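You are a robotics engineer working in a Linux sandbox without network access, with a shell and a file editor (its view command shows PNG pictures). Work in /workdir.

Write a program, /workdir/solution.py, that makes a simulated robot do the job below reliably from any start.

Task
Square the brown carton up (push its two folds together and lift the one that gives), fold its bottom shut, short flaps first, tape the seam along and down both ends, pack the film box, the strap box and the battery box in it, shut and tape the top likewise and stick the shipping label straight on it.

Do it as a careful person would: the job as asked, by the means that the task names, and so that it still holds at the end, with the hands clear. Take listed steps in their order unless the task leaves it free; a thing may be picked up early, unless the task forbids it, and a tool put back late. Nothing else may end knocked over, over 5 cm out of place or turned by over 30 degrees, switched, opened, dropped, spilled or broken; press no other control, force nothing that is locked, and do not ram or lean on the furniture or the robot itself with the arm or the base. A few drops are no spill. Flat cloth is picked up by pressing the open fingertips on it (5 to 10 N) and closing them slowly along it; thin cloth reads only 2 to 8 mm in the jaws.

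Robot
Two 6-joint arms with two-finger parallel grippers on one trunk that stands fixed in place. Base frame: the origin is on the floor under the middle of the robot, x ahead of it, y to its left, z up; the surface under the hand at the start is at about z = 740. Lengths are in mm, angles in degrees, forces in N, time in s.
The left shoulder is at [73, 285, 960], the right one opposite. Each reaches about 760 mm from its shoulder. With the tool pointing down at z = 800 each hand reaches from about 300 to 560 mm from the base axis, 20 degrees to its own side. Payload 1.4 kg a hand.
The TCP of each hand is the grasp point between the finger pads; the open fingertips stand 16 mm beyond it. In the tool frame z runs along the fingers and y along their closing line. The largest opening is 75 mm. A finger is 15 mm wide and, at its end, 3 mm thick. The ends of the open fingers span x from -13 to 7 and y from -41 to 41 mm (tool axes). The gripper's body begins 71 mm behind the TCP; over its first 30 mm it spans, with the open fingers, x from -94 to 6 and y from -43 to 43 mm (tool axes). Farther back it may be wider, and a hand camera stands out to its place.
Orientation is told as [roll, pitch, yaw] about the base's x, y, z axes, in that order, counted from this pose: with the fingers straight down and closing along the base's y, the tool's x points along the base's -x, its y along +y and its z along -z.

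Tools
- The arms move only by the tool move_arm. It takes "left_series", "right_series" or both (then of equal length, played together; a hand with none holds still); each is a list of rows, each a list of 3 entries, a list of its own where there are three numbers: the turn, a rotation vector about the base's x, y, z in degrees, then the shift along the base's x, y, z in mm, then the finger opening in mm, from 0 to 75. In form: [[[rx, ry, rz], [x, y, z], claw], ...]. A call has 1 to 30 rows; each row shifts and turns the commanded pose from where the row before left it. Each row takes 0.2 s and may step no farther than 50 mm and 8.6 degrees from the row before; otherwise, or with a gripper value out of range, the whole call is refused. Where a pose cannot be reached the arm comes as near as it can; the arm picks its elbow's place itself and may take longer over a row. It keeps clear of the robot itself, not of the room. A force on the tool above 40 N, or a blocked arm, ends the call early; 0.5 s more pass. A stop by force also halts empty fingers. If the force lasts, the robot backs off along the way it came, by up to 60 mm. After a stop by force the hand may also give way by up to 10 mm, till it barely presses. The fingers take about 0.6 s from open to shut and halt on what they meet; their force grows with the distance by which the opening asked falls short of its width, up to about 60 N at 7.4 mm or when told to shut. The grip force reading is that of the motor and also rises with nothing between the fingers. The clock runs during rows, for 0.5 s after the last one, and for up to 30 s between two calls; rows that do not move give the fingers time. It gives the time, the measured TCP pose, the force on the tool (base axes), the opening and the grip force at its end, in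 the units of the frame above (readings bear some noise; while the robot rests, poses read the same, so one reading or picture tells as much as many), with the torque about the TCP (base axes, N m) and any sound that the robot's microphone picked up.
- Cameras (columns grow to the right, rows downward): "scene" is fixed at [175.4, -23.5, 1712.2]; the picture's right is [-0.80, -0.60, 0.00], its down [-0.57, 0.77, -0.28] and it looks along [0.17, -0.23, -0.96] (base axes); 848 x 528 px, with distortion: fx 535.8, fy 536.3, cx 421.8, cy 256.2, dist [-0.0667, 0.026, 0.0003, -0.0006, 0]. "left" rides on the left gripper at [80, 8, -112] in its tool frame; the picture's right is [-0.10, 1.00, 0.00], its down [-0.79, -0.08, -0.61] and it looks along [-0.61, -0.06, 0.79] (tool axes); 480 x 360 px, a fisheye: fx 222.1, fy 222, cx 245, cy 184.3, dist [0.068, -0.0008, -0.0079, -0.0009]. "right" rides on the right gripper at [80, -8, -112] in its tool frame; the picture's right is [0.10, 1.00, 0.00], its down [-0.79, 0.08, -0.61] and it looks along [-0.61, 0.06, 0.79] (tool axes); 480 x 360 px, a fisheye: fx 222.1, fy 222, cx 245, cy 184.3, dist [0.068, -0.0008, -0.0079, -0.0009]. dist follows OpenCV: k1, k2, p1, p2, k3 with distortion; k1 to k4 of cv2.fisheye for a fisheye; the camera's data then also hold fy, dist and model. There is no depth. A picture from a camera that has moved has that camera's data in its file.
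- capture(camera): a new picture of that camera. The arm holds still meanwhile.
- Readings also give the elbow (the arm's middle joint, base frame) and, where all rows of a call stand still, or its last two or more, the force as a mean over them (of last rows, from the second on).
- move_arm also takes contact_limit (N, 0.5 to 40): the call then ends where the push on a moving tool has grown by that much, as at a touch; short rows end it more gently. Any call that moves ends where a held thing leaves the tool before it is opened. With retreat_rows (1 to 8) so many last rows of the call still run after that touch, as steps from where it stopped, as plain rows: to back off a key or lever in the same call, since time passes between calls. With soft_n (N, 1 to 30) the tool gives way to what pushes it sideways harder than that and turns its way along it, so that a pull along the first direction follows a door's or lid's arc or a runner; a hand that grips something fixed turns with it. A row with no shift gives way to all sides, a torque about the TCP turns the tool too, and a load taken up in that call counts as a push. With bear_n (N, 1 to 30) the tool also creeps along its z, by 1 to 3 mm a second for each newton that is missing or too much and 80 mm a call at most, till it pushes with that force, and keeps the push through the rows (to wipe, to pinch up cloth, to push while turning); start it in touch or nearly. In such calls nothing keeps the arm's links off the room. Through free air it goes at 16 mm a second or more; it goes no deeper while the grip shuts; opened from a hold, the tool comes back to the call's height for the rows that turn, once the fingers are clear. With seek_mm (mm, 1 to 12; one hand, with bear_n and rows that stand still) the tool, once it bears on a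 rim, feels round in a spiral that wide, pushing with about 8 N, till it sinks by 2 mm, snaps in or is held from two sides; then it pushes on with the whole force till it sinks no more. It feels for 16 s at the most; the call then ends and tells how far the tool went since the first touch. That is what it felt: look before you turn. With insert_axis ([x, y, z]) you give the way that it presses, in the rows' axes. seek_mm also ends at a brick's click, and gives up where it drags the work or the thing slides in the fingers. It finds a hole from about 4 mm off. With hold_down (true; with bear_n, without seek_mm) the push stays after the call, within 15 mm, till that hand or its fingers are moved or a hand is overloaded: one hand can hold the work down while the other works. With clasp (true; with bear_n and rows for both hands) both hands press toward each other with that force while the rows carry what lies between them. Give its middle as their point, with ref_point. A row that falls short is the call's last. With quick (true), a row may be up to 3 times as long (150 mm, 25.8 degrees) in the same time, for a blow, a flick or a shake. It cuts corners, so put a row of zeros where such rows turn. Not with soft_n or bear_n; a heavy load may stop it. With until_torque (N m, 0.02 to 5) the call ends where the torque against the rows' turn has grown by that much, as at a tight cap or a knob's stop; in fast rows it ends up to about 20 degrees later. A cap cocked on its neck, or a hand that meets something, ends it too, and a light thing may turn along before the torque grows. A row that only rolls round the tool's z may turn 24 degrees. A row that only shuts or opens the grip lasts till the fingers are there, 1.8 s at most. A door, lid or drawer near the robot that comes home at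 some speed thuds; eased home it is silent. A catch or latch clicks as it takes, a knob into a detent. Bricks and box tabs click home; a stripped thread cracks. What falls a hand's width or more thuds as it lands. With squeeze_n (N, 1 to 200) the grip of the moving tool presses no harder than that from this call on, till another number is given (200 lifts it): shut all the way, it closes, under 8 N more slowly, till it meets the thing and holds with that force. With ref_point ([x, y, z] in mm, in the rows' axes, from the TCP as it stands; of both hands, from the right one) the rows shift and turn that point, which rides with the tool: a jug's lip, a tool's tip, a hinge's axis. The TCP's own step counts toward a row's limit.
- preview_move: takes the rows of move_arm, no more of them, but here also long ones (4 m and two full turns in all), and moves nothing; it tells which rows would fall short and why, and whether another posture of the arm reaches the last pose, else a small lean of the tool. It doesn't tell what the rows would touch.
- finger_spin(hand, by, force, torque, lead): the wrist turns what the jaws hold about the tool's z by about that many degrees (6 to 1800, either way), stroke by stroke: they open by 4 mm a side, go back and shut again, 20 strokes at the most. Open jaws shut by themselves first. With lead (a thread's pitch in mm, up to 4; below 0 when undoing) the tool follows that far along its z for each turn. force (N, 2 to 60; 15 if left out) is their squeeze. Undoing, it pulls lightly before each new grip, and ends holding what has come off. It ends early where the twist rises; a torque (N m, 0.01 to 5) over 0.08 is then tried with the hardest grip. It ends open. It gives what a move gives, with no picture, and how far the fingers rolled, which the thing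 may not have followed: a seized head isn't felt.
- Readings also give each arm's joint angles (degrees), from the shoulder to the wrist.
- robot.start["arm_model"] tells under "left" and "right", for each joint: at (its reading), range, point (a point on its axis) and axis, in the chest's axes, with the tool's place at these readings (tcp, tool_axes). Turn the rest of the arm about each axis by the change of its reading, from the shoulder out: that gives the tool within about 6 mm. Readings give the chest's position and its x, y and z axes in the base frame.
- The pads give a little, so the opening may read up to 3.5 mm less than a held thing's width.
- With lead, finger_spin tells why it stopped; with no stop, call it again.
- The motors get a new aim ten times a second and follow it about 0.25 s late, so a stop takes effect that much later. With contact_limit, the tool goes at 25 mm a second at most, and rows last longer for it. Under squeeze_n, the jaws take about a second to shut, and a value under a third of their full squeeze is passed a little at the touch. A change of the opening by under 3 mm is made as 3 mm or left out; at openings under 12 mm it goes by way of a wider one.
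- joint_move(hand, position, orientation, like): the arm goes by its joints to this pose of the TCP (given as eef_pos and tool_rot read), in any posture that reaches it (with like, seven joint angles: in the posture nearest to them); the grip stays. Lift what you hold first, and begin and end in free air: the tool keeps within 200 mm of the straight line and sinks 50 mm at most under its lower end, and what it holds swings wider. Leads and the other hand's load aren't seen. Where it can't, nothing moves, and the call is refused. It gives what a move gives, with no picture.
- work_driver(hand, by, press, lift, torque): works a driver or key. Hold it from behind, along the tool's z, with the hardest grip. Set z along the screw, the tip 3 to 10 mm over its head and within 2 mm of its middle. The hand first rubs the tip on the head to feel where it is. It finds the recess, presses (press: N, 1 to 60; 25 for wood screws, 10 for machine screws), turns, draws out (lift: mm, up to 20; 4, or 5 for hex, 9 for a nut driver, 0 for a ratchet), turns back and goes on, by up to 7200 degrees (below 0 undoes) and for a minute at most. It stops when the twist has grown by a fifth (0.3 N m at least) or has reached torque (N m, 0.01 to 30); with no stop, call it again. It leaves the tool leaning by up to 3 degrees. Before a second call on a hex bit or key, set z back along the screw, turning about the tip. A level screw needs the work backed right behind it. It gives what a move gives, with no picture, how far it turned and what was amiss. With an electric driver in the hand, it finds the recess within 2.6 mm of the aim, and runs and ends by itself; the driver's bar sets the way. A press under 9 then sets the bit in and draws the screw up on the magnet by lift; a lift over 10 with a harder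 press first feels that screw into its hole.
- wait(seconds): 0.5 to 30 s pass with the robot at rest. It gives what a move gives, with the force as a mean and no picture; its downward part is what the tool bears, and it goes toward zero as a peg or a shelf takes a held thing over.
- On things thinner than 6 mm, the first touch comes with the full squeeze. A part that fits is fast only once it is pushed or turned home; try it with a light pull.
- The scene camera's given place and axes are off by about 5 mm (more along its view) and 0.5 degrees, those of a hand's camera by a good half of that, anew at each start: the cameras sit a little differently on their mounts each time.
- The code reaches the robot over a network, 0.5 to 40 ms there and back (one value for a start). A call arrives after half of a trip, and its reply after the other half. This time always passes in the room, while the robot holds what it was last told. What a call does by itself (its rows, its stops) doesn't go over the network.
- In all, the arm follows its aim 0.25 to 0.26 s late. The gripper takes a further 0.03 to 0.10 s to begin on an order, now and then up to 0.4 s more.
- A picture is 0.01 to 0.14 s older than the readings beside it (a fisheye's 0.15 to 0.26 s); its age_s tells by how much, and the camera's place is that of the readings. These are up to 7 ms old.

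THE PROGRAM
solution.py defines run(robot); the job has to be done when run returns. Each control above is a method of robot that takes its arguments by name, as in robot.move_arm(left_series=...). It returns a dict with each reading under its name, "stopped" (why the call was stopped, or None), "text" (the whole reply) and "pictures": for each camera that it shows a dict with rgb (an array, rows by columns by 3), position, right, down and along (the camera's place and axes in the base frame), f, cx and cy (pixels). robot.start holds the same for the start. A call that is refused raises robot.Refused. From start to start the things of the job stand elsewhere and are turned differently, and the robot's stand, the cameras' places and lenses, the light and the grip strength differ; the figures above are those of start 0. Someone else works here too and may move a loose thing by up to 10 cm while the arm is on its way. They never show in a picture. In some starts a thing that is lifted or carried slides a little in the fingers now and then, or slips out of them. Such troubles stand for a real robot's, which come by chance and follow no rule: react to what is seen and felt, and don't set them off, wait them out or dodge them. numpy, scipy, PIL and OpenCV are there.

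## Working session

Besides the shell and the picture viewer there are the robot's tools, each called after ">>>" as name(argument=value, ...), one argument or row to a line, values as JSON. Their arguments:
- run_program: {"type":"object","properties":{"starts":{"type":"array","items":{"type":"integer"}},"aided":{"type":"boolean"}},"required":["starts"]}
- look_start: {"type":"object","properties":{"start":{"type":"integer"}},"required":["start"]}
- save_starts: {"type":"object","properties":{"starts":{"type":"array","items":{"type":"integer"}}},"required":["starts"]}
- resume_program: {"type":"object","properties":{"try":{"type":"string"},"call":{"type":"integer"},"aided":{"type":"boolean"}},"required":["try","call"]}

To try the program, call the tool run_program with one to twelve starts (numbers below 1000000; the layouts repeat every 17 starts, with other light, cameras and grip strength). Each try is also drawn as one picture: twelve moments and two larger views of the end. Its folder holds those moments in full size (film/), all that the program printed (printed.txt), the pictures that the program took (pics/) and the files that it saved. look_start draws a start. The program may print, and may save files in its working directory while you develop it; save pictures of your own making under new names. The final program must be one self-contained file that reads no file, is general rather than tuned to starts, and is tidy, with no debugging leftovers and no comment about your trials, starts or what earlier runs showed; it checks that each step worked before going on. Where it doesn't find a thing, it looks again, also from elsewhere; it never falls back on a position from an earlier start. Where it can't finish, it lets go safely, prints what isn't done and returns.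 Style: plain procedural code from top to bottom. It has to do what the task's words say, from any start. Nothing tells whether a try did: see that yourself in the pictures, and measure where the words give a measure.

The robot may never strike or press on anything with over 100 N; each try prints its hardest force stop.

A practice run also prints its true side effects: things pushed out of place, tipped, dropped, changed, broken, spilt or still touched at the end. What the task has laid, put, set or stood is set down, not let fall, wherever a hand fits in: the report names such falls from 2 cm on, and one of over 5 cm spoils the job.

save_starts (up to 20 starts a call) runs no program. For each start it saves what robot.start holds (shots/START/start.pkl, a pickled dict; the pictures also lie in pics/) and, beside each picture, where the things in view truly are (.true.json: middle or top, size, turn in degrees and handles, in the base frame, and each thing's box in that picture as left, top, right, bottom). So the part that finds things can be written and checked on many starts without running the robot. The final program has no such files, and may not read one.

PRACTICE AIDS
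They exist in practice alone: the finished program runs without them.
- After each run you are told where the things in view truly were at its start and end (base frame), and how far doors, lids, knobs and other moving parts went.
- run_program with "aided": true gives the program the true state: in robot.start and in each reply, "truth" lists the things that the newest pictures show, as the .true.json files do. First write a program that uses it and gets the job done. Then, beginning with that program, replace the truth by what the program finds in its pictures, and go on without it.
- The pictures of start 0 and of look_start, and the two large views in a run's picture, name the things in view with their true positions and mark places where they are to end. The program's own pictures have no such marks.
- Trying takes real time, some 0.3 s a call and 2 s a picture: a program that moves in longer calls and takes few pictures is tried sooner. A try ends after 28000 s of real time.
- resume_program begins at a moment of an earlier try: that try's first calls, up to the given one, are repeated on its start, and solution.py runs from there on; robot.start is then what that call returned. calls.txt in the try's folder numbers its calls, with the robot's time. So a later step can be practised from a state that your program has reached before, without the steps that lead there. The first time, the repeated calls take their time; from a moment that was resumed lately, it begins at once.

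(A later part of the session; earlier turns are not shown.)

```bash
cd /workdir/w; sed -n 420,943p job.py
```

```text
    ways = [at(p + k * inward, R, claw=claw) for k in range(5)]
    return next((way for way in ways if margin('right', way) > 4), ways[-1])


def swivelled(place):
    """The gun's place once the closing jaws have turned it about its handle as far as the wrist needs."""
    handle = frame_of(place)(-60, -17, 0)
    places = [vec(*(handle - Rz(yaw) @ vec(-60, -17, 0))[:2], yaw) for yaw in place[2] + np.arange(30)]
    return next((p for p in places if min(margin('right', at_handle(p, up)) for up in (0, 70)) > 1.5), places[-1])


def take_gun():
    before = S.things['tape gun']
    travel(right=over_gun(swivelled(before), 75))
    if not still_there('right', 'tape gun'):
        S.gun_home = S.gun_home + S.things['tape gun'] - before
        raise Trouble('the tape gun has been moved')
    place = S.things['tape gun'] = swivelled(S.things['tape gun'])
    move(speed=15, rest=1, right=[at_handle(place, 50), at_handle(place)])
    grip(4, right=0)
    grip(3, right=0)
    show('right')  # DEV
    check(holds('right', 18, 27), 'the tape gun is not in the fingers')
    S.load['right'] = (5, gun_point(18, -3))


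def put_gun_down():
    place, S.gun_astray = S.things['tape gun'], True
    check(holds('right', 18, 27), 'the tape gun has slipped out')
    move(swing=True, right=over_gun(place))
    move(speed=15, rest=1, right=[at_handle(place, 60), at_handle(place, 12)])
    S.load['right'] = None
    move(speed=8, rest=1, right=at_handle(place))
    grip(3, right=60)
    move(speed=20, right=[at_handle(place, 60), over_gun(place)])
    S.gun_astray = False


def at_roller(place, y, up, slope, push=0, down=0):
    """The gun's roller on the line of the seam; at slope 90 its handle points straight up."""
    t = Rz(place[2])[:, 1]
    u, v = -cos(slope) * t - sin(slope) * UP, cos(slope) * UP - sin(slope) * t
    R = frame(u * sin(GUN_LEAN) - np.cross(u, v) * cos(GUN_LEAN), x=u)
    return at(frame_of(place, S.hinge + 2)(0, y, up), R, gun_point(138, -48), push * t - down * UP)


def on_ridge(place, up, down=0, claw=75):
    """The open left fingers astride the long flaps."""
    way = tip(frame_of(place, S.hinge + 2)(0, 75, up), rpy(0, -46, place[2] - 78), -down * UP, claw)
    return eased('left', way, place[2] - 78)


def hold_shut():
    """Presses the long flaps down so firmly that the carton cannot slide, or as firmly as the soft arm will."""
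    soft = softness('left', on_ridge(S.carton, 6), UP)
    for most in (108, 76):
        with suppress(Trouble):
            move(speed=8, rest=2, left=[on_ridge(S.carton, *stage) for stage in ((50,), (25, 5, 70), (6, 72 / soft, 62))])
            move(left=on_ridge(S.carton, 6, most / soft, 62))
            print('   soft', round(soft, 1), most, round(np.linalg.norm(S.sent['left'][0] - read_pose('left')[0])))  # DEV
            return
    raise Trouble('the flaps cannot be held shut')


def roller_place():
    p, R = pose('right')
    return (p + R @ gun_point(138, -48) - frame_of(S.carton, S.hinge + 2)(0, 0, 0)) @ Rz(S.carton[2])


def unwound():
    return ' '.join(S.heard).count('rip')


def lay_strip():
    """While the left hand holds the flaps shut, tapes up the right end and on past the middle of the seam."""
    def roll(*stages):
        move(speed=8, rest=1, right=[at_roller(place, *stage) for stage in stages])
        print(' roller', I(roller_place()), I(S.reply['right_wrist_force']), width('right'), unwound(), 'left', I(lag('left')))  # DEV

    place, S.heard = S.carton, []
    move(swing=True, right=at_roller(place, -190, 60, 100))
    try:
        move(speed=15, right=at_roller(place, -150, -40, 108))
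        roll((-126, -43, 108), (-126, -43, 108, 2), (-126, -43, 108, 3.5), (-126, -43, 108, 4.5), (-126, -43, 108, 5.5))
        roll((-126, -30, 106, 5.5, -1))
        z = -30 - roller_place()[2]
        roll((-126, z - 8, 104, 5.5, -1))
        check(unwound(), 'the tape does not stick on the wall')
        y = roller_place()[1]
        roll((y, z - 6, 102, 1, -1), (y + 1, z + 18, 97, 1, -1), (y + 7, z + 20, 95, 1, -1))
        roll((y + 9, 12, 90, 1, 4))
        check(roller_place()[2] > 0, 'the roller has missed the top')
        before = unwound()
        roll((35, 12.5, 90, 1, 5))
        shot('taped')  # DEV
        check(unwound() > before + 1, 'the tape does not stick on the seam')
        check('snap' not in ' '.join(S.heard), 'the tape has torn')
        move(speed=12, right=[at_roller(place, 35, 14, 118, 0, 3), at_roller(place, 20, 60, 120)])
    except Trouble:
        move(speed=12, right=at_roller(place, roller_place()[1] - 15, 60, 105))
        raise
    finally:
        move(speed=12, right=at_roller(place, -150, 110, 105))
        print('heard', S.heard)  # DEV


def tape_end():
    if S.gun_astray:
        straighten_gun()
    see_standing()
    take_gun()
    try:
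        move(speed=15, right=[at_handle(S.things['tape gun'], 60), over_gun(S.things['tape gun'])])
        approach(left=on_ridge(S.carton, 75))
        hold_shut()
        show('left'); shot('hold')  # DEV
        lay_strip()
        with suppress(Trouble):
            move(left=on_ridge(S.carton, 8, 4, 62))
        move(speed=15, left=on_ridge(S.carton, 75))
    finally:
        put_gun_down()
    S.flaps.update(far=90, near=90)


def pushers(place, half, lever, out=0, up=0):
    """A shut hand on the carton's far side and one on its near side, set to turn it clockwise."""
    Z, middle = Rz(place[2]), vec(*place[:2], S.hinge - 33 + up)
    arm = Z @ vec(half + out, -lever, 0)
    ways = [eased('left', tip(middle - arm, rpy(0, -52, place[2] / 9 - 66 - k) @ Rz(k - 45 - place[2] / 2), claw=0)) for k in range(0, 25, 2)]
    return dict(left=next((way for way in ways if off_trunk(way) > 15), ways[-1]),
                right=eased('right', at(middle + arm, Z @ DOWN, (7, 0, 16), claw=0)))


def turn_quarter(done, half, lever):
    """Turns the carton on by a quarter, from a yaw of about -done."""
    see_standing()
    start, end = S.carton + (0, 0, done), S.work + (0, 0, -90)
    if start[2] > -78:
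        approach(**pushers(start, half, lever, 25, 70))
        S.carton = (start + end) / 2 - (0, 0, done)
        move(speed=12, rest=1, **together(pushers(start, half, lever, 25), *[pushers(p, half, lever) for p in np.linspace(start, end, 7)]))
        show(); shot('spun')  # DEV
        move(speed=15, **together(pushers(end, half, lever, 25), pushers(end, half, lever, 25, 80)))
        S.carton = end - (0, 0, done)
        see_standing()
    check(S.carton[2] + done < -78, 'it has not turned')
    S.carton = S.carton + (0, 0, 2 * done)


# ------------------------------------------------------------------ turning it over
def clasp(h, middle, yaw, pitch, dip, out=0, push=0):
    outside = Rz(yaw) @ vec(0, SIDE[h], 0)
    R = Rz(yaw) @ Ry(pitch) @ frame(vec(0, -SIDE[h] * cos(dip), -sin(dip)), x=(-1, 0, 0))
    return tip(middle + (116 + out) * outside, R, -push * outside, 0)


def carry_clasped(path):
    """Both hands clasp the end walls and take the carton through a row of middles, yaws and tilts."""
    hold = {h: max((min(leeway(h, clasp(h, middle, yaw, pitch + tilt, dip, 10)) for middle, yaw, tilt in path[::2]), pitch, dip)
                   for dip in (35, 45, 55) for pitch in range(-80, -15, 5)) for h in HANDS}
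    print('clasp', hold)  # DEV

    def both(middle, yaw, tilt, out=0, push=0):
        return {h: clasp(h, middle, yaw, hold[h][1] + tilt, hold[h][2], out, push) for h in HANDS}

    (middle, yaw, tilt), (end, last_yaw, last_tilt) = path[0], path[-1]
    approach(**both(middle + 60 * UP, yaw, last_tilt / 6, 45))
    move(speed=15, **both(*path[0], 25))
    move(speed=8, rest=2, **together(both(*path[0]), both(*path[0], 0, 7)))
    show(); shot('clasp')  # DEV
    move(speed=10, turn=4, rest=2, **together(*[both(*stage, 0, 7) for stage in path[1:]]))
    show(); shot('carried')  # DEV
    move(speed=8, rest=1, **both(*path[-1], 25))
    move(speed=20, **both(end + 50 * UP, last_yaw, last_tilt * 2 / 3, 60))
    S.carton = vec(*end[:2], last_yaw)


def tilt_over(goal, before, after):
    """Lays the carton on its far side. Its middle is so high above the table before and after.
    The hands tilt it past its balance, and the table turns it the rest of the way as it comes down."""
    places, path = np.linspace(S.carton, goal, 9), []
    for place, tilt, lift in zip(places, (0, 11, 22, 33, 44, 55, 66, 78, 90), (0, 20, 20, 20, 20, 20, 10, 0, -3)):
        path.append((vec(*place[:2], TABLE + before * cos(tilt) + after * sin(tilt) + lift), place[2], min(tilt, 68)))
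    carry_clasped(path)


def slide_to_work_place():
    see_standing()
    if (abs(S.carton - S.work) > (25, 25, 10)).any():
        carry_clasped([(vec(*place[:2], S.hinge - 50), place[2], 0) for place in np.linspace(S.carton, S.work, 3)])
        see_standing()
        check((abs(S.carton - S.work) < (25, 25, 10)).all(), 'it has not come along')


def lay_on_side():
    shapes = {'standing': standing_carton(917, 90, 90, 90), 'lying': lying_carton(90, 55)}
    if see_carton(shapes) == 'standing':
        tilt_over(S.work + (20, 0, 0), 126, 79)
        check(see_carton(shapes) == 'lying', 'it has fallen back')


def set_upright():
    S.hinge, S.flaps = 846, dict(far=0, near=0, short=0)
    shapes = {'lying': lying_carton(90, 55), 'upright': standing_carton(S.hinge)}
    if see_carton(shapes) == 'lying':
        tilt_over(S.work, 79, 55)
        check(see_carton(shapes) == 'upright', 'it has fallen back')
    S.height = 1010


def work_place():
    """Where the carton can stand and turn freely, with both hands reaching it."""
    def merit(place):
        ways = [('left', at_short_flap('left', place, -25, 55, 25)), ('left', at_short_flap('left', place, 22, -34, 8)),
                ('left', at_long_flap(place, 1, 0)), ('right', at_roller(place, -150, -40, 108)),
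                ('left', clasp('left', vec(*place[:2], 792), 0, 0, 50, 10))]
        reach = min(leeway(h, way) for h, way in ways)
        return min(room(vec(*place[:2], TABLE)[None]) - 145, reach, 10) - np.hypot(place[0] - 430, place[1] + 180) / 12

    return max((vec(x, y, 0) for x in range(400, 451, 10) for y in range(-180, -330, -10) if S.edge + 90 < x < max(S.edge + 245, 401)), key=merit)


# ------------------------------------------------------------------ packing
def at_box(name, place, lean=0, off=0, roll=0, up=0, claw=None):
    """A hand across a box, its camera toward the box's yaw. With lean its fingers point away from there."""
    u = Rz(place[2])[:, 0]
    p = vec(*place[:2], TABLE + BOXES[name][1][2] - 3 + up) + off * u
    return at(p, turned(u * roll) @ frame(-UP * cos(lean) - u * sin(lean), x=u), claw=claw)


def access(h, name, place, *how):
    """The leeway of a hand at a box and on its way up from there."""
    least = leeway(h, at_box(name, place, *how), (name,))
    if least < 3:
        return least - 50
    low = at_box(name, place, *how, 60)
    return min(least, *[leeway(h, between(low, raised(h, low), t), (name,)) for t in (0, 0.25, 0.5)])


def packing_grip(name, place):
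    """The best upright grip of the right hand, as the carton needs it: its leeway, the turn of the box's yaw, and how."""
    off = 22 * (name == 'battery box')
    return max((min(access('right', name, place + (0, 0, turn), 0, off, roll), 30) - abs(roll) / 3, turn, (0, off, roll))
               for turn in (0, 180) for roll in (-12, 0, 12))


def relay(name):
    """A hand, a grip and a free spot with which a box gets into the reach of the packing grip."""
    size, place = BOXES[name][1], S.things[name]
    outline = block(np.linspace(-0.5, 0.5, 5) * size[0], np.linspace(-0.5, 0.5, 3) * size[1], (0,))
    spots = [vec(x, y, yaw) for x in range(int(max(S.edge + 60, 270)), int(S.edge + 330), 30) for y in range(-480, 181, 30)
             for yaw in range(0, 180, 30) if 250 < np.hypot(x - 60, y + 300) < 545]
    spots = [(packing_grip(name, p)[0], p) for p in spots if room(frame_of(p, TABLE)(outline), but=(name,)) > 22]
    spots = sorted(spots, key=lambda t: -t[0])[:150]
    plans = []
    for h in HANDS:
        grips = [(min(access(h, name, place + (0, 0, turn), lean, off, roll), 25) - abs(lean) / 10 - off / 10 - abs(roll) / 3, turn, lean, off, roll)
                 for turn in (0, 180) for lean in (-30, -15, 0, 15, 30, 40, 50) for off in (0, size[0] / 2 - 18) for roll in (-20, -10, 0, 10, 20)]
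        for taking, turn, lean, off, roll in sorted(grips)[-2:]:
            for again, goal in spots if taking > -20 else ():
                for end in (0, 180):
                    merit = min(taking + 5, again, access(h, name, goal + (0, 0, end), lean, off, 0))
                    plans.append((min(merit, 25) - np.linalg.norm((goal - place)[:2]) / 100, h, turn, (lean, off, roll), goal + (0, 0, end)))
    if not plans:
        raise Trouble('the %s is out of reach' % name)
    return max(plans, key=lambda plan: plan[0])


def pick_box(h, name, turn, how):
    def way(up, claw=None):
        return at_box(name, S.things[name] + (0, 0, turn), *how, up, claw)

    breadth = BOXES[name][1][1]
    travel(**{h: way(70, 75)})
    check(still_there(h, name), 'the %s has moved' % name)
    move(speed=15, rest=1, **{h: [way(35), way(0)]})
    show(h)  # DEV
    grip(3, **{h: breadth - 12})
    check(holds(h, breadth - 6, breadth + 6), 'the %s is not in the fingers' % name)
    S.load[h] = (1.5, vec(0, 0, 15))
    move(speed=15, rest=1, **{h: way(50)})
    show(h)  # DEV


def set_box_down(h, name, goal, lean, off, roll=0):
    def way(up):
        return at_box(name, goal, lean, off, roll, up)

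    travel(**{h: way(50)})
    move(speed=12, **{h: way(10)})
    S.load[h] = None
    move(speed=6, rest=1, **{h: way(0)})
    grip(2, **{h: 75})
    move(speed=20, **{h: way(60)})
    S.things[name] = goal


def berth(name):
    """A box's place in the carton and the height of its underside. The two long boxes lie side by side
    on the floor and the small one across them, all clear of the short flaps' sweep."""
    x, turn, floor = {'film box': (39, 90, 748), 'strap box': (-39, 90, 748), 'battery box': (-11, 0, 788)}[name]
    return vec(*frame_of(S.carton)(x, 0, 0)[:2], S.carton[2] + turn), floor


def put_in(name):
    size, W, Z = BOXES[name][1], frame_of(S.carton), Rz(S.carton[2])
    top = berth(name)[1] + size[2]
    if name == 'battery box':
        ways = [at(W(x, 2, z), Z @ DOWN) for x, z in ((-38, 975), (-38, 845), (-33, top + 10), (-33, top - 3))]
    else:
        side = 1 if name == 'film box' else -1
        stages = (0, -12, 975, 0), (18, -12, 880, 6), (30, -8, 838, 10), (33, -3, 820, 10), (33, -3, top + 15, 10), (33, -3, top + 3, 10)
        ways = [at(W(side * x, y, z), Z @ Ry(-side * roll) @ rpy(0, 0, 90)) for x, y, z, roll in stages]
    ways[0] = eased('right', ways[0])
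    approach(right=ways[0])
    move(speed=10, right=ways[1:-1])
    S.load['right'] = None
    move(speed=6, rest=1, right=ways[-1])
    show('right'); shot('in')  # DEV
    check(lag('right')[2] < 16, 'the %s does not go down' % name)
    grip(2, right=size[1] + 8)
    move(speed=15, right=ways[-2::-1])


def is_packed(name):
    travel(right=eased('right', at(frame_of(S.carton)(0, -12, 1010), rpy(0, 0, S.carton[2] + 90))))
    pic, (place, floor) = glance('right'), berth(name)
    found, quality = locate(pic, box_shape(name, floor), place, 40, 18)
    versus(name, found, quality, pic); print('   berth', I(place))  # DEV
    return quality > 0.4


def pack(*names):
    """Packs whichever of these boxes is the handiest."""
    names = [name for name in names if name in S.things]
    see_standing()
    S.things['carton'] = S.carton
    for _ in range(3):
        find(*names)
        (merit, turn, how), name = max((packing_grip(name, S.things[name]), name) for name in names)
        if merit >= 8:
            break
        merit, h, turn, how, goal = relay(name)
        print(' relay', name, round(merit), h, turn, how, goal)  # DEV
        pick_box(h, name, turn, how)
        set_box_down(h, name, goal, *how[:2])
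    else:
        raise Trouble('the %s cannot be brought into reach' % name)
    print(' direct', name, round(merit), turn, how)  # DEV
    pick_box('right', name, turn, how)
    try:
        put_in(name)
    except Trouble:
        if holds('right', BOXES[name][1][1] - 6, BOXES[name][1][1] + 6):
            set_box_down('right', name, S.things[name] + (0, 0, turn), *how)
        raise
    check(is_packed(name), 'the %s is not to be seen in the carton' % name)
    del S.things[name], S.things['carton']
    S.work = work_place()


# ------------------------------------------------------------------ the label, and tidying up
def at_label(place, z, roll, along, up, slope, claw=None):
    """The left fingers above and below a label that lies at place and height z, so far along it."""
    return tip(frame_of(place, z)(along, 0, up), rpy(0, slope - 90, place[2]) @ Rz(roll), claw=claw)


def label_goal():
    return vec(*frame_of(S.carton)(32, 0, 0)[:2], S.carton[2] - 90)


def fetch_label():
    """Pinches the end of the label that stands out of the feeder and peels it off."""
    def way(roll, slope, along, up, claw=None):
        return at_label(S.things['label'], 815, roll, along, up, slope, claw)

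    def merit(how):
        ways = [way(*how, -42, 0), way(*how, -120, 45), at_label(label_goal(), 848, how[0], -38, 12, 20)]
        return min(*[leeway('left', way, ('label',)) for way in ways], 15) - how[1] / 5

    find('label')
    how = max(((roll, slope) for roll in (90, -90) for slope in (15, 22, 30, 38)), key=merit)
    print('label', how, round(merit(how)))  # DEV
    travel(left=way(*how, -95, 45, 40))
    check(still_there('left', 'label'), 'the label has moved')
    move(speed=10, rest=2, left=[way(*how, -75, 6), way(*how, -42, 0)])
    show('left'); shot('label', 130, c=vec(*S.things['label'][:2], 815))  # DEV
    grip(3, left=0)
    move(speed=8, left=[way(*how, -80, 10), way(*how, -120, 45)])
    move(speed=15, left=way(*how, -120, 140))
    show('left')  # DEV
    park()
    check(spot(take('scene'), 'label', S.things['label'], 12, 6)[1] < 0.5, 'it is still on the feeder')
    S.label_roll = how[0]


def see_label(near, rise, slope):
    """Looks along the label from the right hand. Its left end is so high above the carton."""
    travel(right=eased('right', at(frame_of(S.carton)(32, -70, 1010), rpy(0, 0, S.carton[2] + 90), claw=75)))
    sheet = np.array([(x * cos(slope), y, 846 + rise - (x + 57) * sin(slope)) for x in (-57, 57) for y in (-38, 38)])
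    pic = glance('right')
    place, quality = locate(pic, [('white', [sheet])], near, 40, 24)
    versus('label', place, quality, pic); print('   goal', I(near)); crop(pic, vec(*near[:2], 850), 130, 'lab', overlay(pic, [('white', [sheet])], place))  # DEV
    check(quality > 0.3, 'the label is not to be seen')
    return place


def lay_label():
    """Lowers the label on the carton, pins its free end with the right hand and draws the left one off."""
    def way(along, up):
        return at_label(aim, 848, S.label_roll, along, up, 20)

    see_standing()
    aim = goal = label_goal()
    approach(left=way(-38, 65))
    seen = see_label(goal, 74, 20)
    if abs(goal[2] - seen[2]) > 3 or abs(goal[0] - seen[0]) > 6:
        aim = goal + (goal - seen) * (1, 0, 0.8)
    move(speed=6, rest=1, left=[way(-32, 35), way(-38, 12)])
    pin, R = frame_of(goal, 848)(35, 0, 0), rpy(0, -15, 20)
    travel(right=tip(pin + 40 * UP, R, claw=0))
    move(speed=8, rest=2, right=[tip(pin, R), tip(pin, R, -5 * UP)])
    S.label_roll, off = None, [way(-83, 20), way(-100, 85)]
    grip(3, left=14)
    move(speed=8, left=off[0])
    move(speed=20, left=off[1])
    show('right'); shot('laid', 130)  # DEV
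    move(speed=12, right=[tip(pin, R), tip(pin + 40 * UP, R)])


def press_label():
    see_standing()
    place, R = see_label(label_goal(), 0, 0), rpy(0, -15, 20)
    travel(right=tip(frame_of(place, 890)(0, 0, 0), R, claw=0))
    for along, across in ((0, 0), (-42, 22), (-42, -22), (42, -22), (42, 22)):
        p = frame_of(place, 848)(along, across, 0)
        move(speed=12, rest=1, right=[tip(p + 20 * UP, R), tip(p, R), tip(p, R, -5 * UP)])
        move(speed=12, right=[tip(p, R), tip(p + 20 * UP, R)])
    check((abs(see_label(place, 0, 0) - label_goal()) < (15, 40, 8)).all(), 'it lies askew')


def straighten_gun():
    """Sets the gun back as it first lay, with the hand the other way round."""
    def way(place, up=0, claw=None):
        return eased('right', at(frame_of(place, 769 + up)(-50, -17, 0), rpy(0, -5, place[2]), claw=claw), place[2])

    def at_home():
        find('tape gun')
        return (abs(S.things['tape gun'] - S.gun_home) < (20, 20, 10)).all()

    if not at_home():
        travel(right=way(S.things['tape gun'], 110, 75))
        check(still_there('right', 'tape gun'), 'it has moved')
        move(speed=15, rest=1, right=way(S.things['tape gun']))
        grip(4, right=0)
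        move(speed=10, turn=3, rest=2, right=[way(S.things['tape gun'], 10), way(S.gun_home, 10), way(S.gun_home)])
        grip(3, right=60)
        move(speed=20, right=way(S.gun_home, 120))
        check(at_home(), 'it lies askew')
    S.gun_astray = False


# ------------------------------------------------------------------ the job
def shutting(end):
    return [('fold the short %s flaps' % end, fold_short_flaps),
            ('fold the far %s flap' % end, fold_long_flap, 'far', 1),
            ('fold the near %s flap' % end, fold_long_flap, 'near', -1),
            ('tape one end of the %s' % end, tape_end),
            ('turn the carton crosswise', turn_quarter, 0, 79, 88),
            ('turn its other end to the tape gun', turn_quarter, 90, 114, 54),
            ('tape the other end of the %s' % end, tape_end)]


STEPS = [('calibrate the cameras', survey),
         ('find the things', find_things),
         ('square the carton up', square_up),
         ('stand it bottom up', stand_up),
         *shutting('bottom'),
         ('lay the carton on its side', lay_on_side),
         ('set it upright', set_upright),
         ('pack the first long box', pack, 'film box', 'strap box'),
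         ('pack the second long box', pack, 'film box', 'strap box'),
         ('pack the battery box', pack, 'battery box'),
         ('slide the carton to where it can be shut', slide_to_work_place),
         *shutting('top'),
         ('put the tape gun straight', straighten_gun),
         ('take the label', fetch_label),
         ('lay it on the carton', lay_label),
         ('press it down straight', press_label)]


def let_go():
    """Opens the hands that are down at the work, draws them back and parks the arms."""
    for _ in range(3):
        with suppress(Trouble, S.robot.Refused):
            for h in HANDS:
                S.load[h] = None
                if S.aim[h][0][2] < S.height - 5 and not (h == 'left' and S.label_roll):
                    move(rest=2, options=dict(squeeze_n=200), **{h: shifted(h, 0, min(width(h) + 20, 75))})
                    move(speed=15, **{h: eased(h, shifted(h, 15 * UP - 45 * S.aim[h][1][:, 2]))})
            return park()


def run(robot):
    start_arms(robot)
    S.teal, S.things, S.carton = {}, {}, vec(430, -160, 0)
    S.label_roll, S.gun_astray = None, False
    for number, (what, step, *arguments) in enumerate(STEPS):
        if skip(number): continue  # DEV
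        for attempt in range(4):
            try:
                step(*arguments)
                break
            except (Trouble, robot.Refused) as trouble:
                print('Trying to %s: %s.' % (what, trouble))
                let_go()
                if D.once: return  # DEV
        else:
            print('Not done: %s.' % '; '.join(step[0] for step in STEPS[number:]))
            return
    park()
    if D.last < 27: return  # DEV
    print('The carton is packed, taped and labelled.')
```

```bash
cd /workdir/w; cat see.py; cat dbg.py; cat mk.sh st.sh sum.sh lg.sh
```

```text
from core import *  # DEV


# ------------------------------------------------------------------ cameras
def project(pic, P):
    x, y, z = np.moveaxis((P - pic['position']) @ pic['axes'], -1, 0)
    k = pic['dist']
    if pic['model'] == 'fisheye':
        r = np.hypot(x, y) + 1e-9
        t = np.minimum(np.arctan2(r, z), 1.5)
        u, v = np.array([x, y]) * t * np.polyval([*k[3::-1], 1], t * t) / r
    else:
        x, y = np.array([x, y]) / np.maximum(z, 1)
        r2 = x * x + y * y
        s = 1 + r2 * (k[0] + r2 * (k[1] + r2 * k[4]))
        u = x * s + 2 * k[2] * x * y + k[3] * (r2 + 2 * x * x)
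        v = y * s + 2 * k[3] * x * y + k[2] * (r2 + 2 * y * y)
    return np.stack([pic['f'] * u + pic['cx'], pic['fy'] * v + pic['cy']], -1)


def placed(pic, errors):
    """The picture with its camera's place, corrected by the errors of the camera and its arm."""
    camera = pic['camera']
    p, R = (0, np.eye(3)) if camera == 'scene' else fk(camera, pic['joints'], arm_model(camera, errors[6:]))
    return dict(pic, position=p + R @ (pic['place'] + errors[:3]), axes=R @ turned(errors[3:6]) @ pic['turn'])


def take(camera):
    """A new picture. Its tones are redness, blueness and lightness, counted from the table's."""
    pic = dict(S.robot.capture(camera=camera)['pictures'][camera], camera=camera)
    pic['place'], pic['turn'] = np.array(pic['position']), np.array([pic['right'], pic['down'], pic['along']]).T
    if camera != 'scene':
        p, R = read_pose(camera)
        pic.update(place=(pic['place'] - p) @ R, turn=R.T @ pic['turn'], joints=joints(camera))
    r, g, b = np.log(cv2.GaussianBlur(pic['rgb'].astype(np.float32), (0, 0), 0.7) + 4).transpose(2, 0, 1)
    tones = np.dstack([r - g, b - g, g])
    teal = (abs(r - g + 0.4) < 0.22) & (abs(b - g) < 0.18) & (g > 4)
    if teal.mean() > 0.04 or camera not in S.teal:
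        S.teal[camera] = np.median(tones[teal], axis=0) if teal.any() else vec(-0.34, -0.02, 4.8)
    pic['tones'] = (tones - S.teal[camera]).astype(np.float32)
    S.keep(pic)  # DEV
    return placed(pic, S.errors[camera])


def sample(image, uv):
    return cv2.remap(image, uv.astype(np.float32), None, cv2.INTER_LINEAR, borderValue=(9, 9, 9))


COLOURS = {'table': ((-0.25, 0.16), (-0.09, 0.12), (-1.3, 0.6)),
           'floor': ((0.33, 0.55), (-0.2, 0.1), (-1.3, 0.6)),
           'brown': ((0.44, 0.8), (-0.58, -0.2), (-1.6, 0.6)),
           'deep brown': ((0.55, 0.85), (-0.85, -0.35), (-3, -0.6)),
           'green': ((-1.2, 0.2), (-0.7, -0.13), (-1.6, 0.6)),
           'blue': ((-1.2, 0.22), (0.17, 1.2), (-1.8, 0.6)),
           'cream': ((0.27, 0.5), (-0.19, 0.02), (-0.6, 1.2)),
           'white': ((0.22, 0.48), (-0.1, 0.12), (0.1, 1.2)),
           'dark': ((0.1, 0.48), (-0.1, 0.25), (-3, -0.12)),
           'orange': ((0.66, 1.1), (-1.6, -0.58), (-1.8, 0.6)),
           'red': ((1.12, 3), (-0.5, 0.2), (-2.5, 0.3))}


def coloured(tones, colour):
    low, high = np.array(COLOURS[colour]).T
    match = ((tones > low) & (tones < high)).all(-1).astype(np.float32)
    return np.maximum(match, coloured(tones, 'deep brown')) if colour == 'brown' else match


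# ------------------------------------------------------------------ finding things
def block(x, y, z):
    return np.array([(a, b, c) for a in x for b in y for c in z], float)


def drum(x, y, radius, z):
    return np.array([(x + radius * cos(a), y + radius * sin(a), c) for a in range(0, 360, 20) for c in z])


def frame_of(place, z=0):
    """Turns coordinates of a thing at place (x, y, yaw) into those of the base."""
    return lambda *p: vec(place[0], place[1], z) + np.squeeze(np.array(p, float)) @ Rz(place[2]).T


def plan_view(pic, centre, half, step):
    """The picture as it lies on the level plane through centre, with x down the rows."""
    grid = np.arange(-(half // step), half // step + 1) * step
    P = centre + np.dstack([*np.meshgrid(grid, grid, indexing='ij'), np.zeros((len(grid),) * 2)])
    return dict(tones=sample(pic['tones'], project(pic, P)), points=P, eye=pic['position'], step=step)


def paint(view, shape, place):
    """Which of a shape's layers each pixel of the view would show, 0 for none."""
    eye, corner = view['eye'], view['points'][0, 0]
    image = np.zeros(view['tones'].shape[:2], np.uint8)
    for number, (colour, solids) in enumerate(shape, 1):
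        for solid in solids:
            rays = frame_of(place)(solid) - eye
            P = eye + rays * ((corner[2] - eye[2]) / np.minimum(rays[:, 2:], -5))
            outline = cv2.convexHull(((P - corner)[:, 1::-1] / view['step'] * 16).astype(np.int32))
            cv2.fillConvexPoly(image, outline, number, shift=4)
    return image


def evidence(view, shape):
    """For each layer of a shape, how far each pixel speaks for it or against it."""
    table = coloured(view['tones'], 'table')
    return [coloured(view['tones'], colour) - table for colour, solids in shape]


def extent(shape):
    P = np.vstack([solid for colour, solids in shape for solid in solids])
    return (P[:, 2].min() + P[:, 2].max()) / 2, np.hypot(P[:, 0], P[:, 1]).max()


def ring(image, gap, breadth):
    near, far = [cv2.dilate(image, np.ones((2 * n + 1,) * 2)) > 0 for n in (gap, gap + breadth)]
    return far & ~near


def search(pic, shape, near, reach, turn):
    """The rough place, within reach and turn of near, that suits a shape standing free on the table."""
    z, radius = extent(shape)
    half = radius * 1.3 + 60
    view, small = [plan_view(pic, vec(*near[:2], z), h, 4) for h in (half + reach, half)]
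    inside = evidence(view, shape)
    around = coloured(view['tones'], 'table') - coloured(view['tones'], shape[-1][0])
    best, rim = [], len(small['tones']) // 2
    for yaw in near[2] + np.arange(-turn, turn + 1, 6):
        image = paint(small, shape, (*near[:2], yaw))
        pairs = [(w, image == number) for number, w in enumerate(inside, 1)] + [(0.7 * around, ring(image, 1, 3))]
        score = sum(cv2.matchTemplate(w, np.float32(mask / (mask.sum() + 1)), cv2.TM_CCORR) for w, mask in pairs)
        i, j = np.unravel_index(score.argmax(), score.shape)
        best.append((score.max(), *view['points'][i + rim, j + rim, :2], yaw))
    return np.array(max(best)[1:])


def fit(pic, shape, place, steps=(8, 4, 2, 1)):
    """The best place near the given one, and how well it suits: 1 if the shape has its colours all over,
    less where bare table shows within its outline or its colour goes on outside."""
    z, radius = extent(shape)
    view = plan_view(pic, vec(*place[:2], z), radius * 1.5 + 70, 1 + radius // 120 * 0.5)
    weights = evidence(view, shape)

    def shown(p):
        image = paint(view, shape, p)
        return np.concatenate([w[image == number] for number, w in enumerate(weights, 1)])

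    ways = [np.array(w) * (1, 1, 60 / radius) for w in np.vstack([np.eye(3), -np.eye(3)])]
    score = shown(place).sum()
    for step in steps:
        for _ in range(12):
            better, p = max(((shown(place + step * w).sum(), place + step * w) for w in ways), key=lambda t: t[0])
            if better <= score:
                break
            score, place = better, p
    within = shown(place)
    spilt = np.sum(weights[-1][ring(paint(view, shape, place), 0, 20)] > 0)
    return place, (within.sum() - spilt) / (len(within) + 1)


def locate(pic, shape, near, reach=110, turn=30):
    return fit(pic, shape, search(pic, shape, near, reach, turn))


def lying_carton(angle, far=126):
    """The carton on its side, its side walls at that angle to the table."""
    low = [block((-126, far), (y,), (743,)) for y in (-113, 113)]
    high = [edge + vec(0, -154 * cos(angle), 5 + 150 * sin(angle)) for edge in low]
    return [('brown', [np.vstack(wall) for wall in (low, high, (low[0], high[0]), (low[1], high[1]))])]


def standing_carton(hinge, far=0, near=0, short=0):
    """The carton on end, with its upper flaps folded in by so many degrees. Bottom up, it is open below."""
    solids = [block((-78, 78), (-113, 113), (TABLE, TABLE + 4))] if hinge < 900 else []
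    for s, long in ((1, far), (-1, near)):
        solids += [block((s * 75, s * 79), (-114, 114), (TABLE, hinge)), block((-79, 79), (s * 110, s * 114), (TABLE, hinge))]
        solids.append(np.vstack([block((s * (x - r * sin(long)),), (-111, 111), (hinge + r * cos(long),))
                                 for r in (0, 75) for x in (75, 79)]))
        solids.append(np.vstack([block((-74, 74), (s * (y - r * sin(short)),), (hinge + r * cos(short),))
                                 for r in (0, 72) for y in (110, 114)]))
    return [('brown', solids)]


def box_shape(name, floor):
    colour, size = BOXES[name]
    return [(colour, [block(*np.outer(size[:2], (-0.5, 0.5)), (floor, floor + size[2]))])]


BOXES = {'film box': ('green', vec(114, 56, 38)), 'strap box': ('cream', vec(100, 50, 40)),
         'battery box': ('blue', vec(76, 48, 30))}
SHAPES = {name: box_shape(name, TABLE) for name in BOXES}
SHAPES['tape gun'] = [('orange', [drum(37, 8, 54, (745, 793))]),
                      ('red', [drum(37, 8, 35, (796,)), block((-150, -26), (-29, -5), (754, 784))])]
SHAPES['label'] = [('dark', [block((-34, 85), (-60, 60), (TABLE, 813))]),
                   ('white', [block((-57, 57), (-38, 38), (815,))])]
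FLAT_CARTON = [('brown', [block((-125, 125), (-258, 108), (745, 751))])]


# ------------------------------------------------------------------ calibration
SPREAD = {'scene': [6] * 3 + [0.5] * 3, 'landmarks': [50, 50, 10] + [20] * 4}
SPREAD['left'] = SPREAD['right'] = [2.5] * 3 + [0.3] * 3 + [9, 9, 5, 0.7, 0.7, 0.1] + [1, 1, 1, 2.5, 2, 4]


def landmarks(marks):
    """Points on the edges of the flat carton and of the table, and the edges' outward normals."""
    carton = [(x, s * (185 if abs(x) < 50 else 182), 750 - 2.5 * s, 0, s, 0)
              for x in (-110, -90, -70, -30, -10, 10, 30, 70, 90, 110) for s in (1, -1)]
    carton += [(s * 126, y, 752.5, s, 0, 0) for y in range(-175, 25, 12) for s in (1, -1)]
    carton += [(s * 124, y, 747, s, 0, 0) for y in range(50, 180, 20) for s in (1, -1)]
    carton = np.array(carton, float)
    near, far, right, left = marks[3:]
    table = [(x, y, TABLE, s, 0, 0) for x, s in ((near, -1), (far, 1)) for y in np.linspace(right + 30, left - 30, 40)]
    table += [(x, y, TABLE, 0, s, 0) for y, s in ((right, -1), (left, 1)) for x in np.linspace(near + 30, far - 30, 24)]
    both = np.vstack([np.c_[frame_of(marks)(carton[:, :3] - vec(0, 75, 0)), carton[:, 3:] @ Rz(marks[2]).T], table])
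    return both[:, :3], both[:, 3:], np.arange(len(both)) < len(carton)


def edges(pic, marks, reach):
    """Looks across each landmark for its edge: which were found, where, and the way across."""
    P, normal, of_carton = landmarks(marks)
    uv = project(pic, P)
    across = (project(pic, P + np.cross(normal, UP)) - uv)[:, ::-1] * (1, -1)
    across *= np.sign(((project(pic, P + normal) - uv) * across).sum(1, keepdims=True))
    across /= np.linalg.norm(across, axis=1, keepdims=True) + 1e-9
    steps = np.arange(-reach - 4, reach + 4.1, 0.5)
    lines = uv[:, None] + steps[:, None] * across[:, None]
    tones, rgb = sample(pic['tones'], lines), sample(pic['rgb'].astype(np.float32), lines)
    brown, table, floor = [coloured(tones, colour) for colour in ('brown', 'table', 'floor')]

    def ahead(a, n):
        return np.roll(a, -n, 1)

    fits = np.where(of_carton[:, None], ahead(brown, -5) * ahead(brown, -8) * (1 - ahead(brown, 5)) * ahead(table, 8),
                    ahead(table, -5) * ahead(table, -8) * ahead(floor, 5) * ahead(floor, 8))
    signal = np.where(of_carton[:, None], rgb[..., 0], rgb[..., 1] - rgb[..., 0])
    drop = ahead(signal, -2) - ahead(signal, 2)
    best = (drop * fits)[:, 8:-8].argmax(1) + 8
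    rows, around = np.arange(len(P))[:, None], best[:, None] + np.arange(-3, 4)
    weight = np.maximum(drop[rows, around] - 0.3 * drop[rows, best[:, None]], 1e-9)
    offset = (weight * steps[around]).sum(1) / weight.sum(1)
    found = (drop * fits)[rows[:, 0], best] > 10
    return found, (uv + across * offset[:, None])[found], across[found]


def calibrate(pics, marks):
    """Finds the errors of arms and cameras with which all pictures agree about the landmarks.
    Returns the landmarks and the pixels by which they still disagree."""
    cuts = np.cumsum([len(s) for s in SPREAD.values()])[:-1]
    spread = np.concatenate(list(SPREAD.values()))

    def parts(x):
        errors = dict(zip(SPREAD, np.split(x * spread, cuts)))
        return errors, marks + errors['landmarks']

    def misses(x, seen):
        errors, now = parts(x)
        P = landmarks(now)[0]
        return np.concatenate([((project(placed(pic, errors[pic['camera']]), P[found]) - uv) * across).sum(1)
                               for pic, (found, uv, across) in zip(pics, seen)])

    x = np.zeros(len(spread))
    for reach in (40, 30, 20, 12, 8, 5, 3, 3):
        errors, now = parts(x)
        seen = [edges(placed(pic, errors[pic['camera']]), now, reach) for pic in pics]
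        miss = misses(x, seen)
        slope = np.array([misses(x + d, seen) - miss for d in np.eye(len(x)) * 0.01]).T / 0.01
        step = np.zeros(len(x))
        for _ in range(8):
            weighted = slope.T * (0.5 / (1 + ((miss + slope @ step) / (0.2 * reach)) ** 2))
            step = -np.linalg.solve(weighted @ slope + np.eye(len(x)), weighted @ miss + x)
        x += step
    S.errors, now = parts(x)
    S.arm = {h: arm_model(h, S.errors[h][6:]) for h in HANDS}
    return now, np.median(abs(miss))


def table_edges(pic):
    """Its near, far, right and left edge, as far as the picture shows the table."""
    view = plan_view(pic, vec(550, -200, TABLE), 900, 4)
    table = cv2.morphologyEx(coloured(view['tones'], 'table'), cv2.MORPH_OPEN, np.ones((5, 5)))
    P = view['points'][table > 0]
    return np.r_[np.percentile(P[:, 0], (0.2, 99.8)), np.percentile(P[:, 1], (0.2, 99.8))]
"""development hooks: logging against the truth, pictures, saved states for resuming"""
from see import *
import pickle,os,sys,time
np.set_printoptions(precision=1,suppress=True,linewidth=200)
ST='/workdir/w/st3/';os.makedirs(ST,exist_ok=True)
class D: once=False;first=0;last=99;calls=0;k=0;truth={};dry=False;shots=True;robot=None;key=None;pics=[]
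def I(a): return '['+' '.join(str(int(round(x))) for x in a)+']'
class Counted:
    def __init__(s,r): s.r=r;s.start=r.start;s.Refused=r.Refused
    def __getattr__(s,n):
        def call(**k):
            D.calls+=1;r=getattr(s.r,n)(**k)
            if n=='capture' and 'truth' in r: D.truth={t['name']:t for t in r['truth']}
            return r
        return call
def begin(job,robot,last=99,shots=True,once=False):
    D.once=once
    sys.stdout=open('log.txt','w',buffering=1)
    D.first,D.last,D.calls,D.k,D.state,D.shots,D.pics=0,last,0,0,None,shots,[];S.keep=lambda p:D.pics.append({k:v for k,v in p.items() if k!='tones'}|dict(truth=D.truth,call=D.calls,teal=S.teal[p['camera']]))
    r=robot.start
    if r['time']>0:
        key=np.array([r['time'],r['left_eef_pos'][0],r['right_eef_pos'][1]])
        d,_,f=min((np.abs((np.array([float(x) for x in f[:-4].split('_')])-key)*[2,1,1]).max(),-os.path.getmtime(ST+f),f) for f in os.listdir(ST))
        assert d<3,('no state',d)
        D.first,D.calls,D.state=pickle.load(open(ST+f,'rb'))
    try: job.run(Counted(robot))
    finally:
        if not D.dry: pickle.dump(dict(pics=D.pics,errors=S.errors),open('D.pkl','wb'))
        print('END t',S.reply['time'],'calls',D.calls)
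def skip(n):
    if n<D.first or n>D.last+1: return True
    if n==D.first and D.state: S.__dict__.update(D.state)
    r=S.reply
    if not D.dry: pickle.dump((n,D.calls,{k:v for k,v in S.__dict__.items() if k not in('robot','reply','keep')}),open(ST+'%s_%s_%s.pkl'%(r['time'],r['left_eef_pos'][0],r['right_eef_pos'][1]),'wb'))
    print('== step',n,'call',D.calls,'t',r['time']);return n>D.last
def show(*hs):
    for h in hs or HANDS:
        p,R=pose(h);a=S.aim[h]
        print(f" {h[0]} tip{I(p+16*R[:,2])} err{I(p+16*R[:,2]-a[0]-16*a[1][:,2])}{I(turn_of(R@a[1].T))} F{I(S.reply[h+'_wrist_force'])} w{width(h)}")
def crop(pic,c,r,name,im=None):
    u,v=project(pic,c);k=int(r*pic['f']/np.linalg.norm(c-pic['position']))
    im=cv2.getRectSubPix(np.ascontiguousarray(pic['rgb'][:,:,::-1]) if im is None else im,(2*k,2*k),(float(u),float(v)))
    D.k+=1;cv2.imwrite(f's{D.k:02d}_{name}.png',cv2.resize(im,(400,400),interpolation=cv2.INTER_CUBIC))
def ang():
    s=''
    for n,t in sorted(D.truth.items()):
        if 'now' in t and abs(t['now'])>1: s+=' '+''.join(w[:2] for w in n.split()[2:])+f"={t['now']:.0f}"
    t=D.truth.get('brown carton');return s+(f" {I(t['centre'])} {t['yaw']} {t['tilt']}" if t else '')
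def shot(name,r=250,cam='scene',c=None):
    if D.dry or not D.shots: return
    pic=take(cam);print('   ',name,ang())
    if cam=='scene': crop(pic,vec(*S.carton[:2],850) if c is None else c,r,name)
    else: D.k+=1;cv2.imwrite(f's{D.k:02d}_{name}.png',cv2.resize(pic['rgb'][:,:,::-1],(400,300),interpolation=cv2.INTER_AREA))
def overlay(pic,shape,place,im=None,col=(0,255,255)):
    im=pic['rgb'][:,:,::-1].copy() if im is None else im
    for c,solids in shape:
        for s in solids: cv2.polylines(im,[cv2.convexHull((project(pic,frame_of(place)(s))*16).astype(np.int32))],True,col,1,cv2.LINE_AA,4)
    return im
def versus(name,place,quality,pic,key=None,shapes=None):
    if place is None: print('  see',name,'nothing');return
    t=D.truth.get({'label':'shipping label','tape gun':'red tape gun'}.get(name,name))
    if name=='carton':
        tr=ang()
        if D.shots and key!=0: crop(pic,vec(*place[:2],850),250,'see',overlay(pic,shapes[key],place))
    else: tr=f"true {I(t.get('centre',t.get('top')))} {t['yaw']}" if t else ''
    print(f"  see {name} {pic['camera']} {I(place)} q{quality:.2f} {key if key is not None else ''}",tr)
#!/bin/bash
# mk.sh LAST [shots]: development solution.py that runs w/job.py up to step LAST
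cat > /workdir/solution.py <<X
import sys; sys.path.insert(0,'/workdir/w')
import job,dbg
def run(robot): dbg.begin(job,robot,${1:-99},${2:-True},${3:-False})
X
#!/bin/bash
# st.sh RUN FROM TO : log of these steps
awk -v a=$2 -v b=${3:-$2} '/^== step/{s=$3} s>=a&&s<=b' /workdir/runs/$1*/log.txt | sed -E 's/np.float64//g; s/ (ba|fr|le|ri)wa=[-0-9]+//g; s/(ba|fr|le|ri)bofl/\1B/g; s/(ba|fr|le|ri)tofl/\1T/g; s/Trying to [^:]*: /! /; s/ see carton//' | grep -v -E "${X:-zzz}" | cut -c1-${W:-120} | head -${N:-40}
#!/bin/bash
# sum.sh N : troubles of the last N runs
for d in $(ls -d /workdir/runs/*|tail -${1:-1}); do echo "$(basename $d): $(awk '/^== step/{s=$3" @"$5} /^(Trying|Not done|STOP|PARKLAG|END|The carton|Traceback| relay|   bare|   rivals)/{print " ["s"] "$0}' $d/log.txt | sed -E 's/Trying to [^:]*: /! /; s/ \(hand on something outside\)//; s/the arm was //' | cut -c1-${W:-110} | uniq -c | sed -E 's/^ *1 //' | head -${N:-16})"; done
#!/bin/bash
# lg.sh [n-th last run] : filtered log
sed -E 's/ (ba|fr|le|ri)(bofl|wa)=[-0-9]+//g' $(ls -d /workdir/runs/*|tail -${1:-1}|head -1)/log.txt | cut -c1-${W:-130}
```

```bash
cd /workdir/w; ls /workdir /workdir/w
```

```text
/workdir:
pics
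runs
shots
solution.py
start0
w

/workdir/w:
M.pkl
__pycache__
a.png
b.png
build.py
clear.py
core.py
core_old.py
core_v1.py
dbg.py
dev.py
dry.py
ed.py
err.pkl
final.py
gun.pkl
job.py
job_v1.py
job_v2.py
kin.py
last.sh
laststart.pkl
lay.py
lg.sh
lib.py
logs.sh
mk.sh
mont.py
prev.pkl
prev2.pkl
see.py
smoke.py
sol_tape1.py
sol_tape_ok.py
st
st.py
st.sh
st2
st3
stages.py
starts
stiff.pkl
sum.sh
t1.py
t10.py
t11.py
t12.py
t13.py
t14.py
t15.py
t16.py
t17.py
t18.py
t19.py
t2.py
t20.py
t21.py
t22.py
t23.py
t24.py
t25.py
t26.py
t27.py
t28.py
t29.py
t3.py
t30.py
t31.py
t4.py
t5.py
t6.py
t7.py
t8.py
t9.py
tv.py
vs.py
vt.py
zoom.py
```

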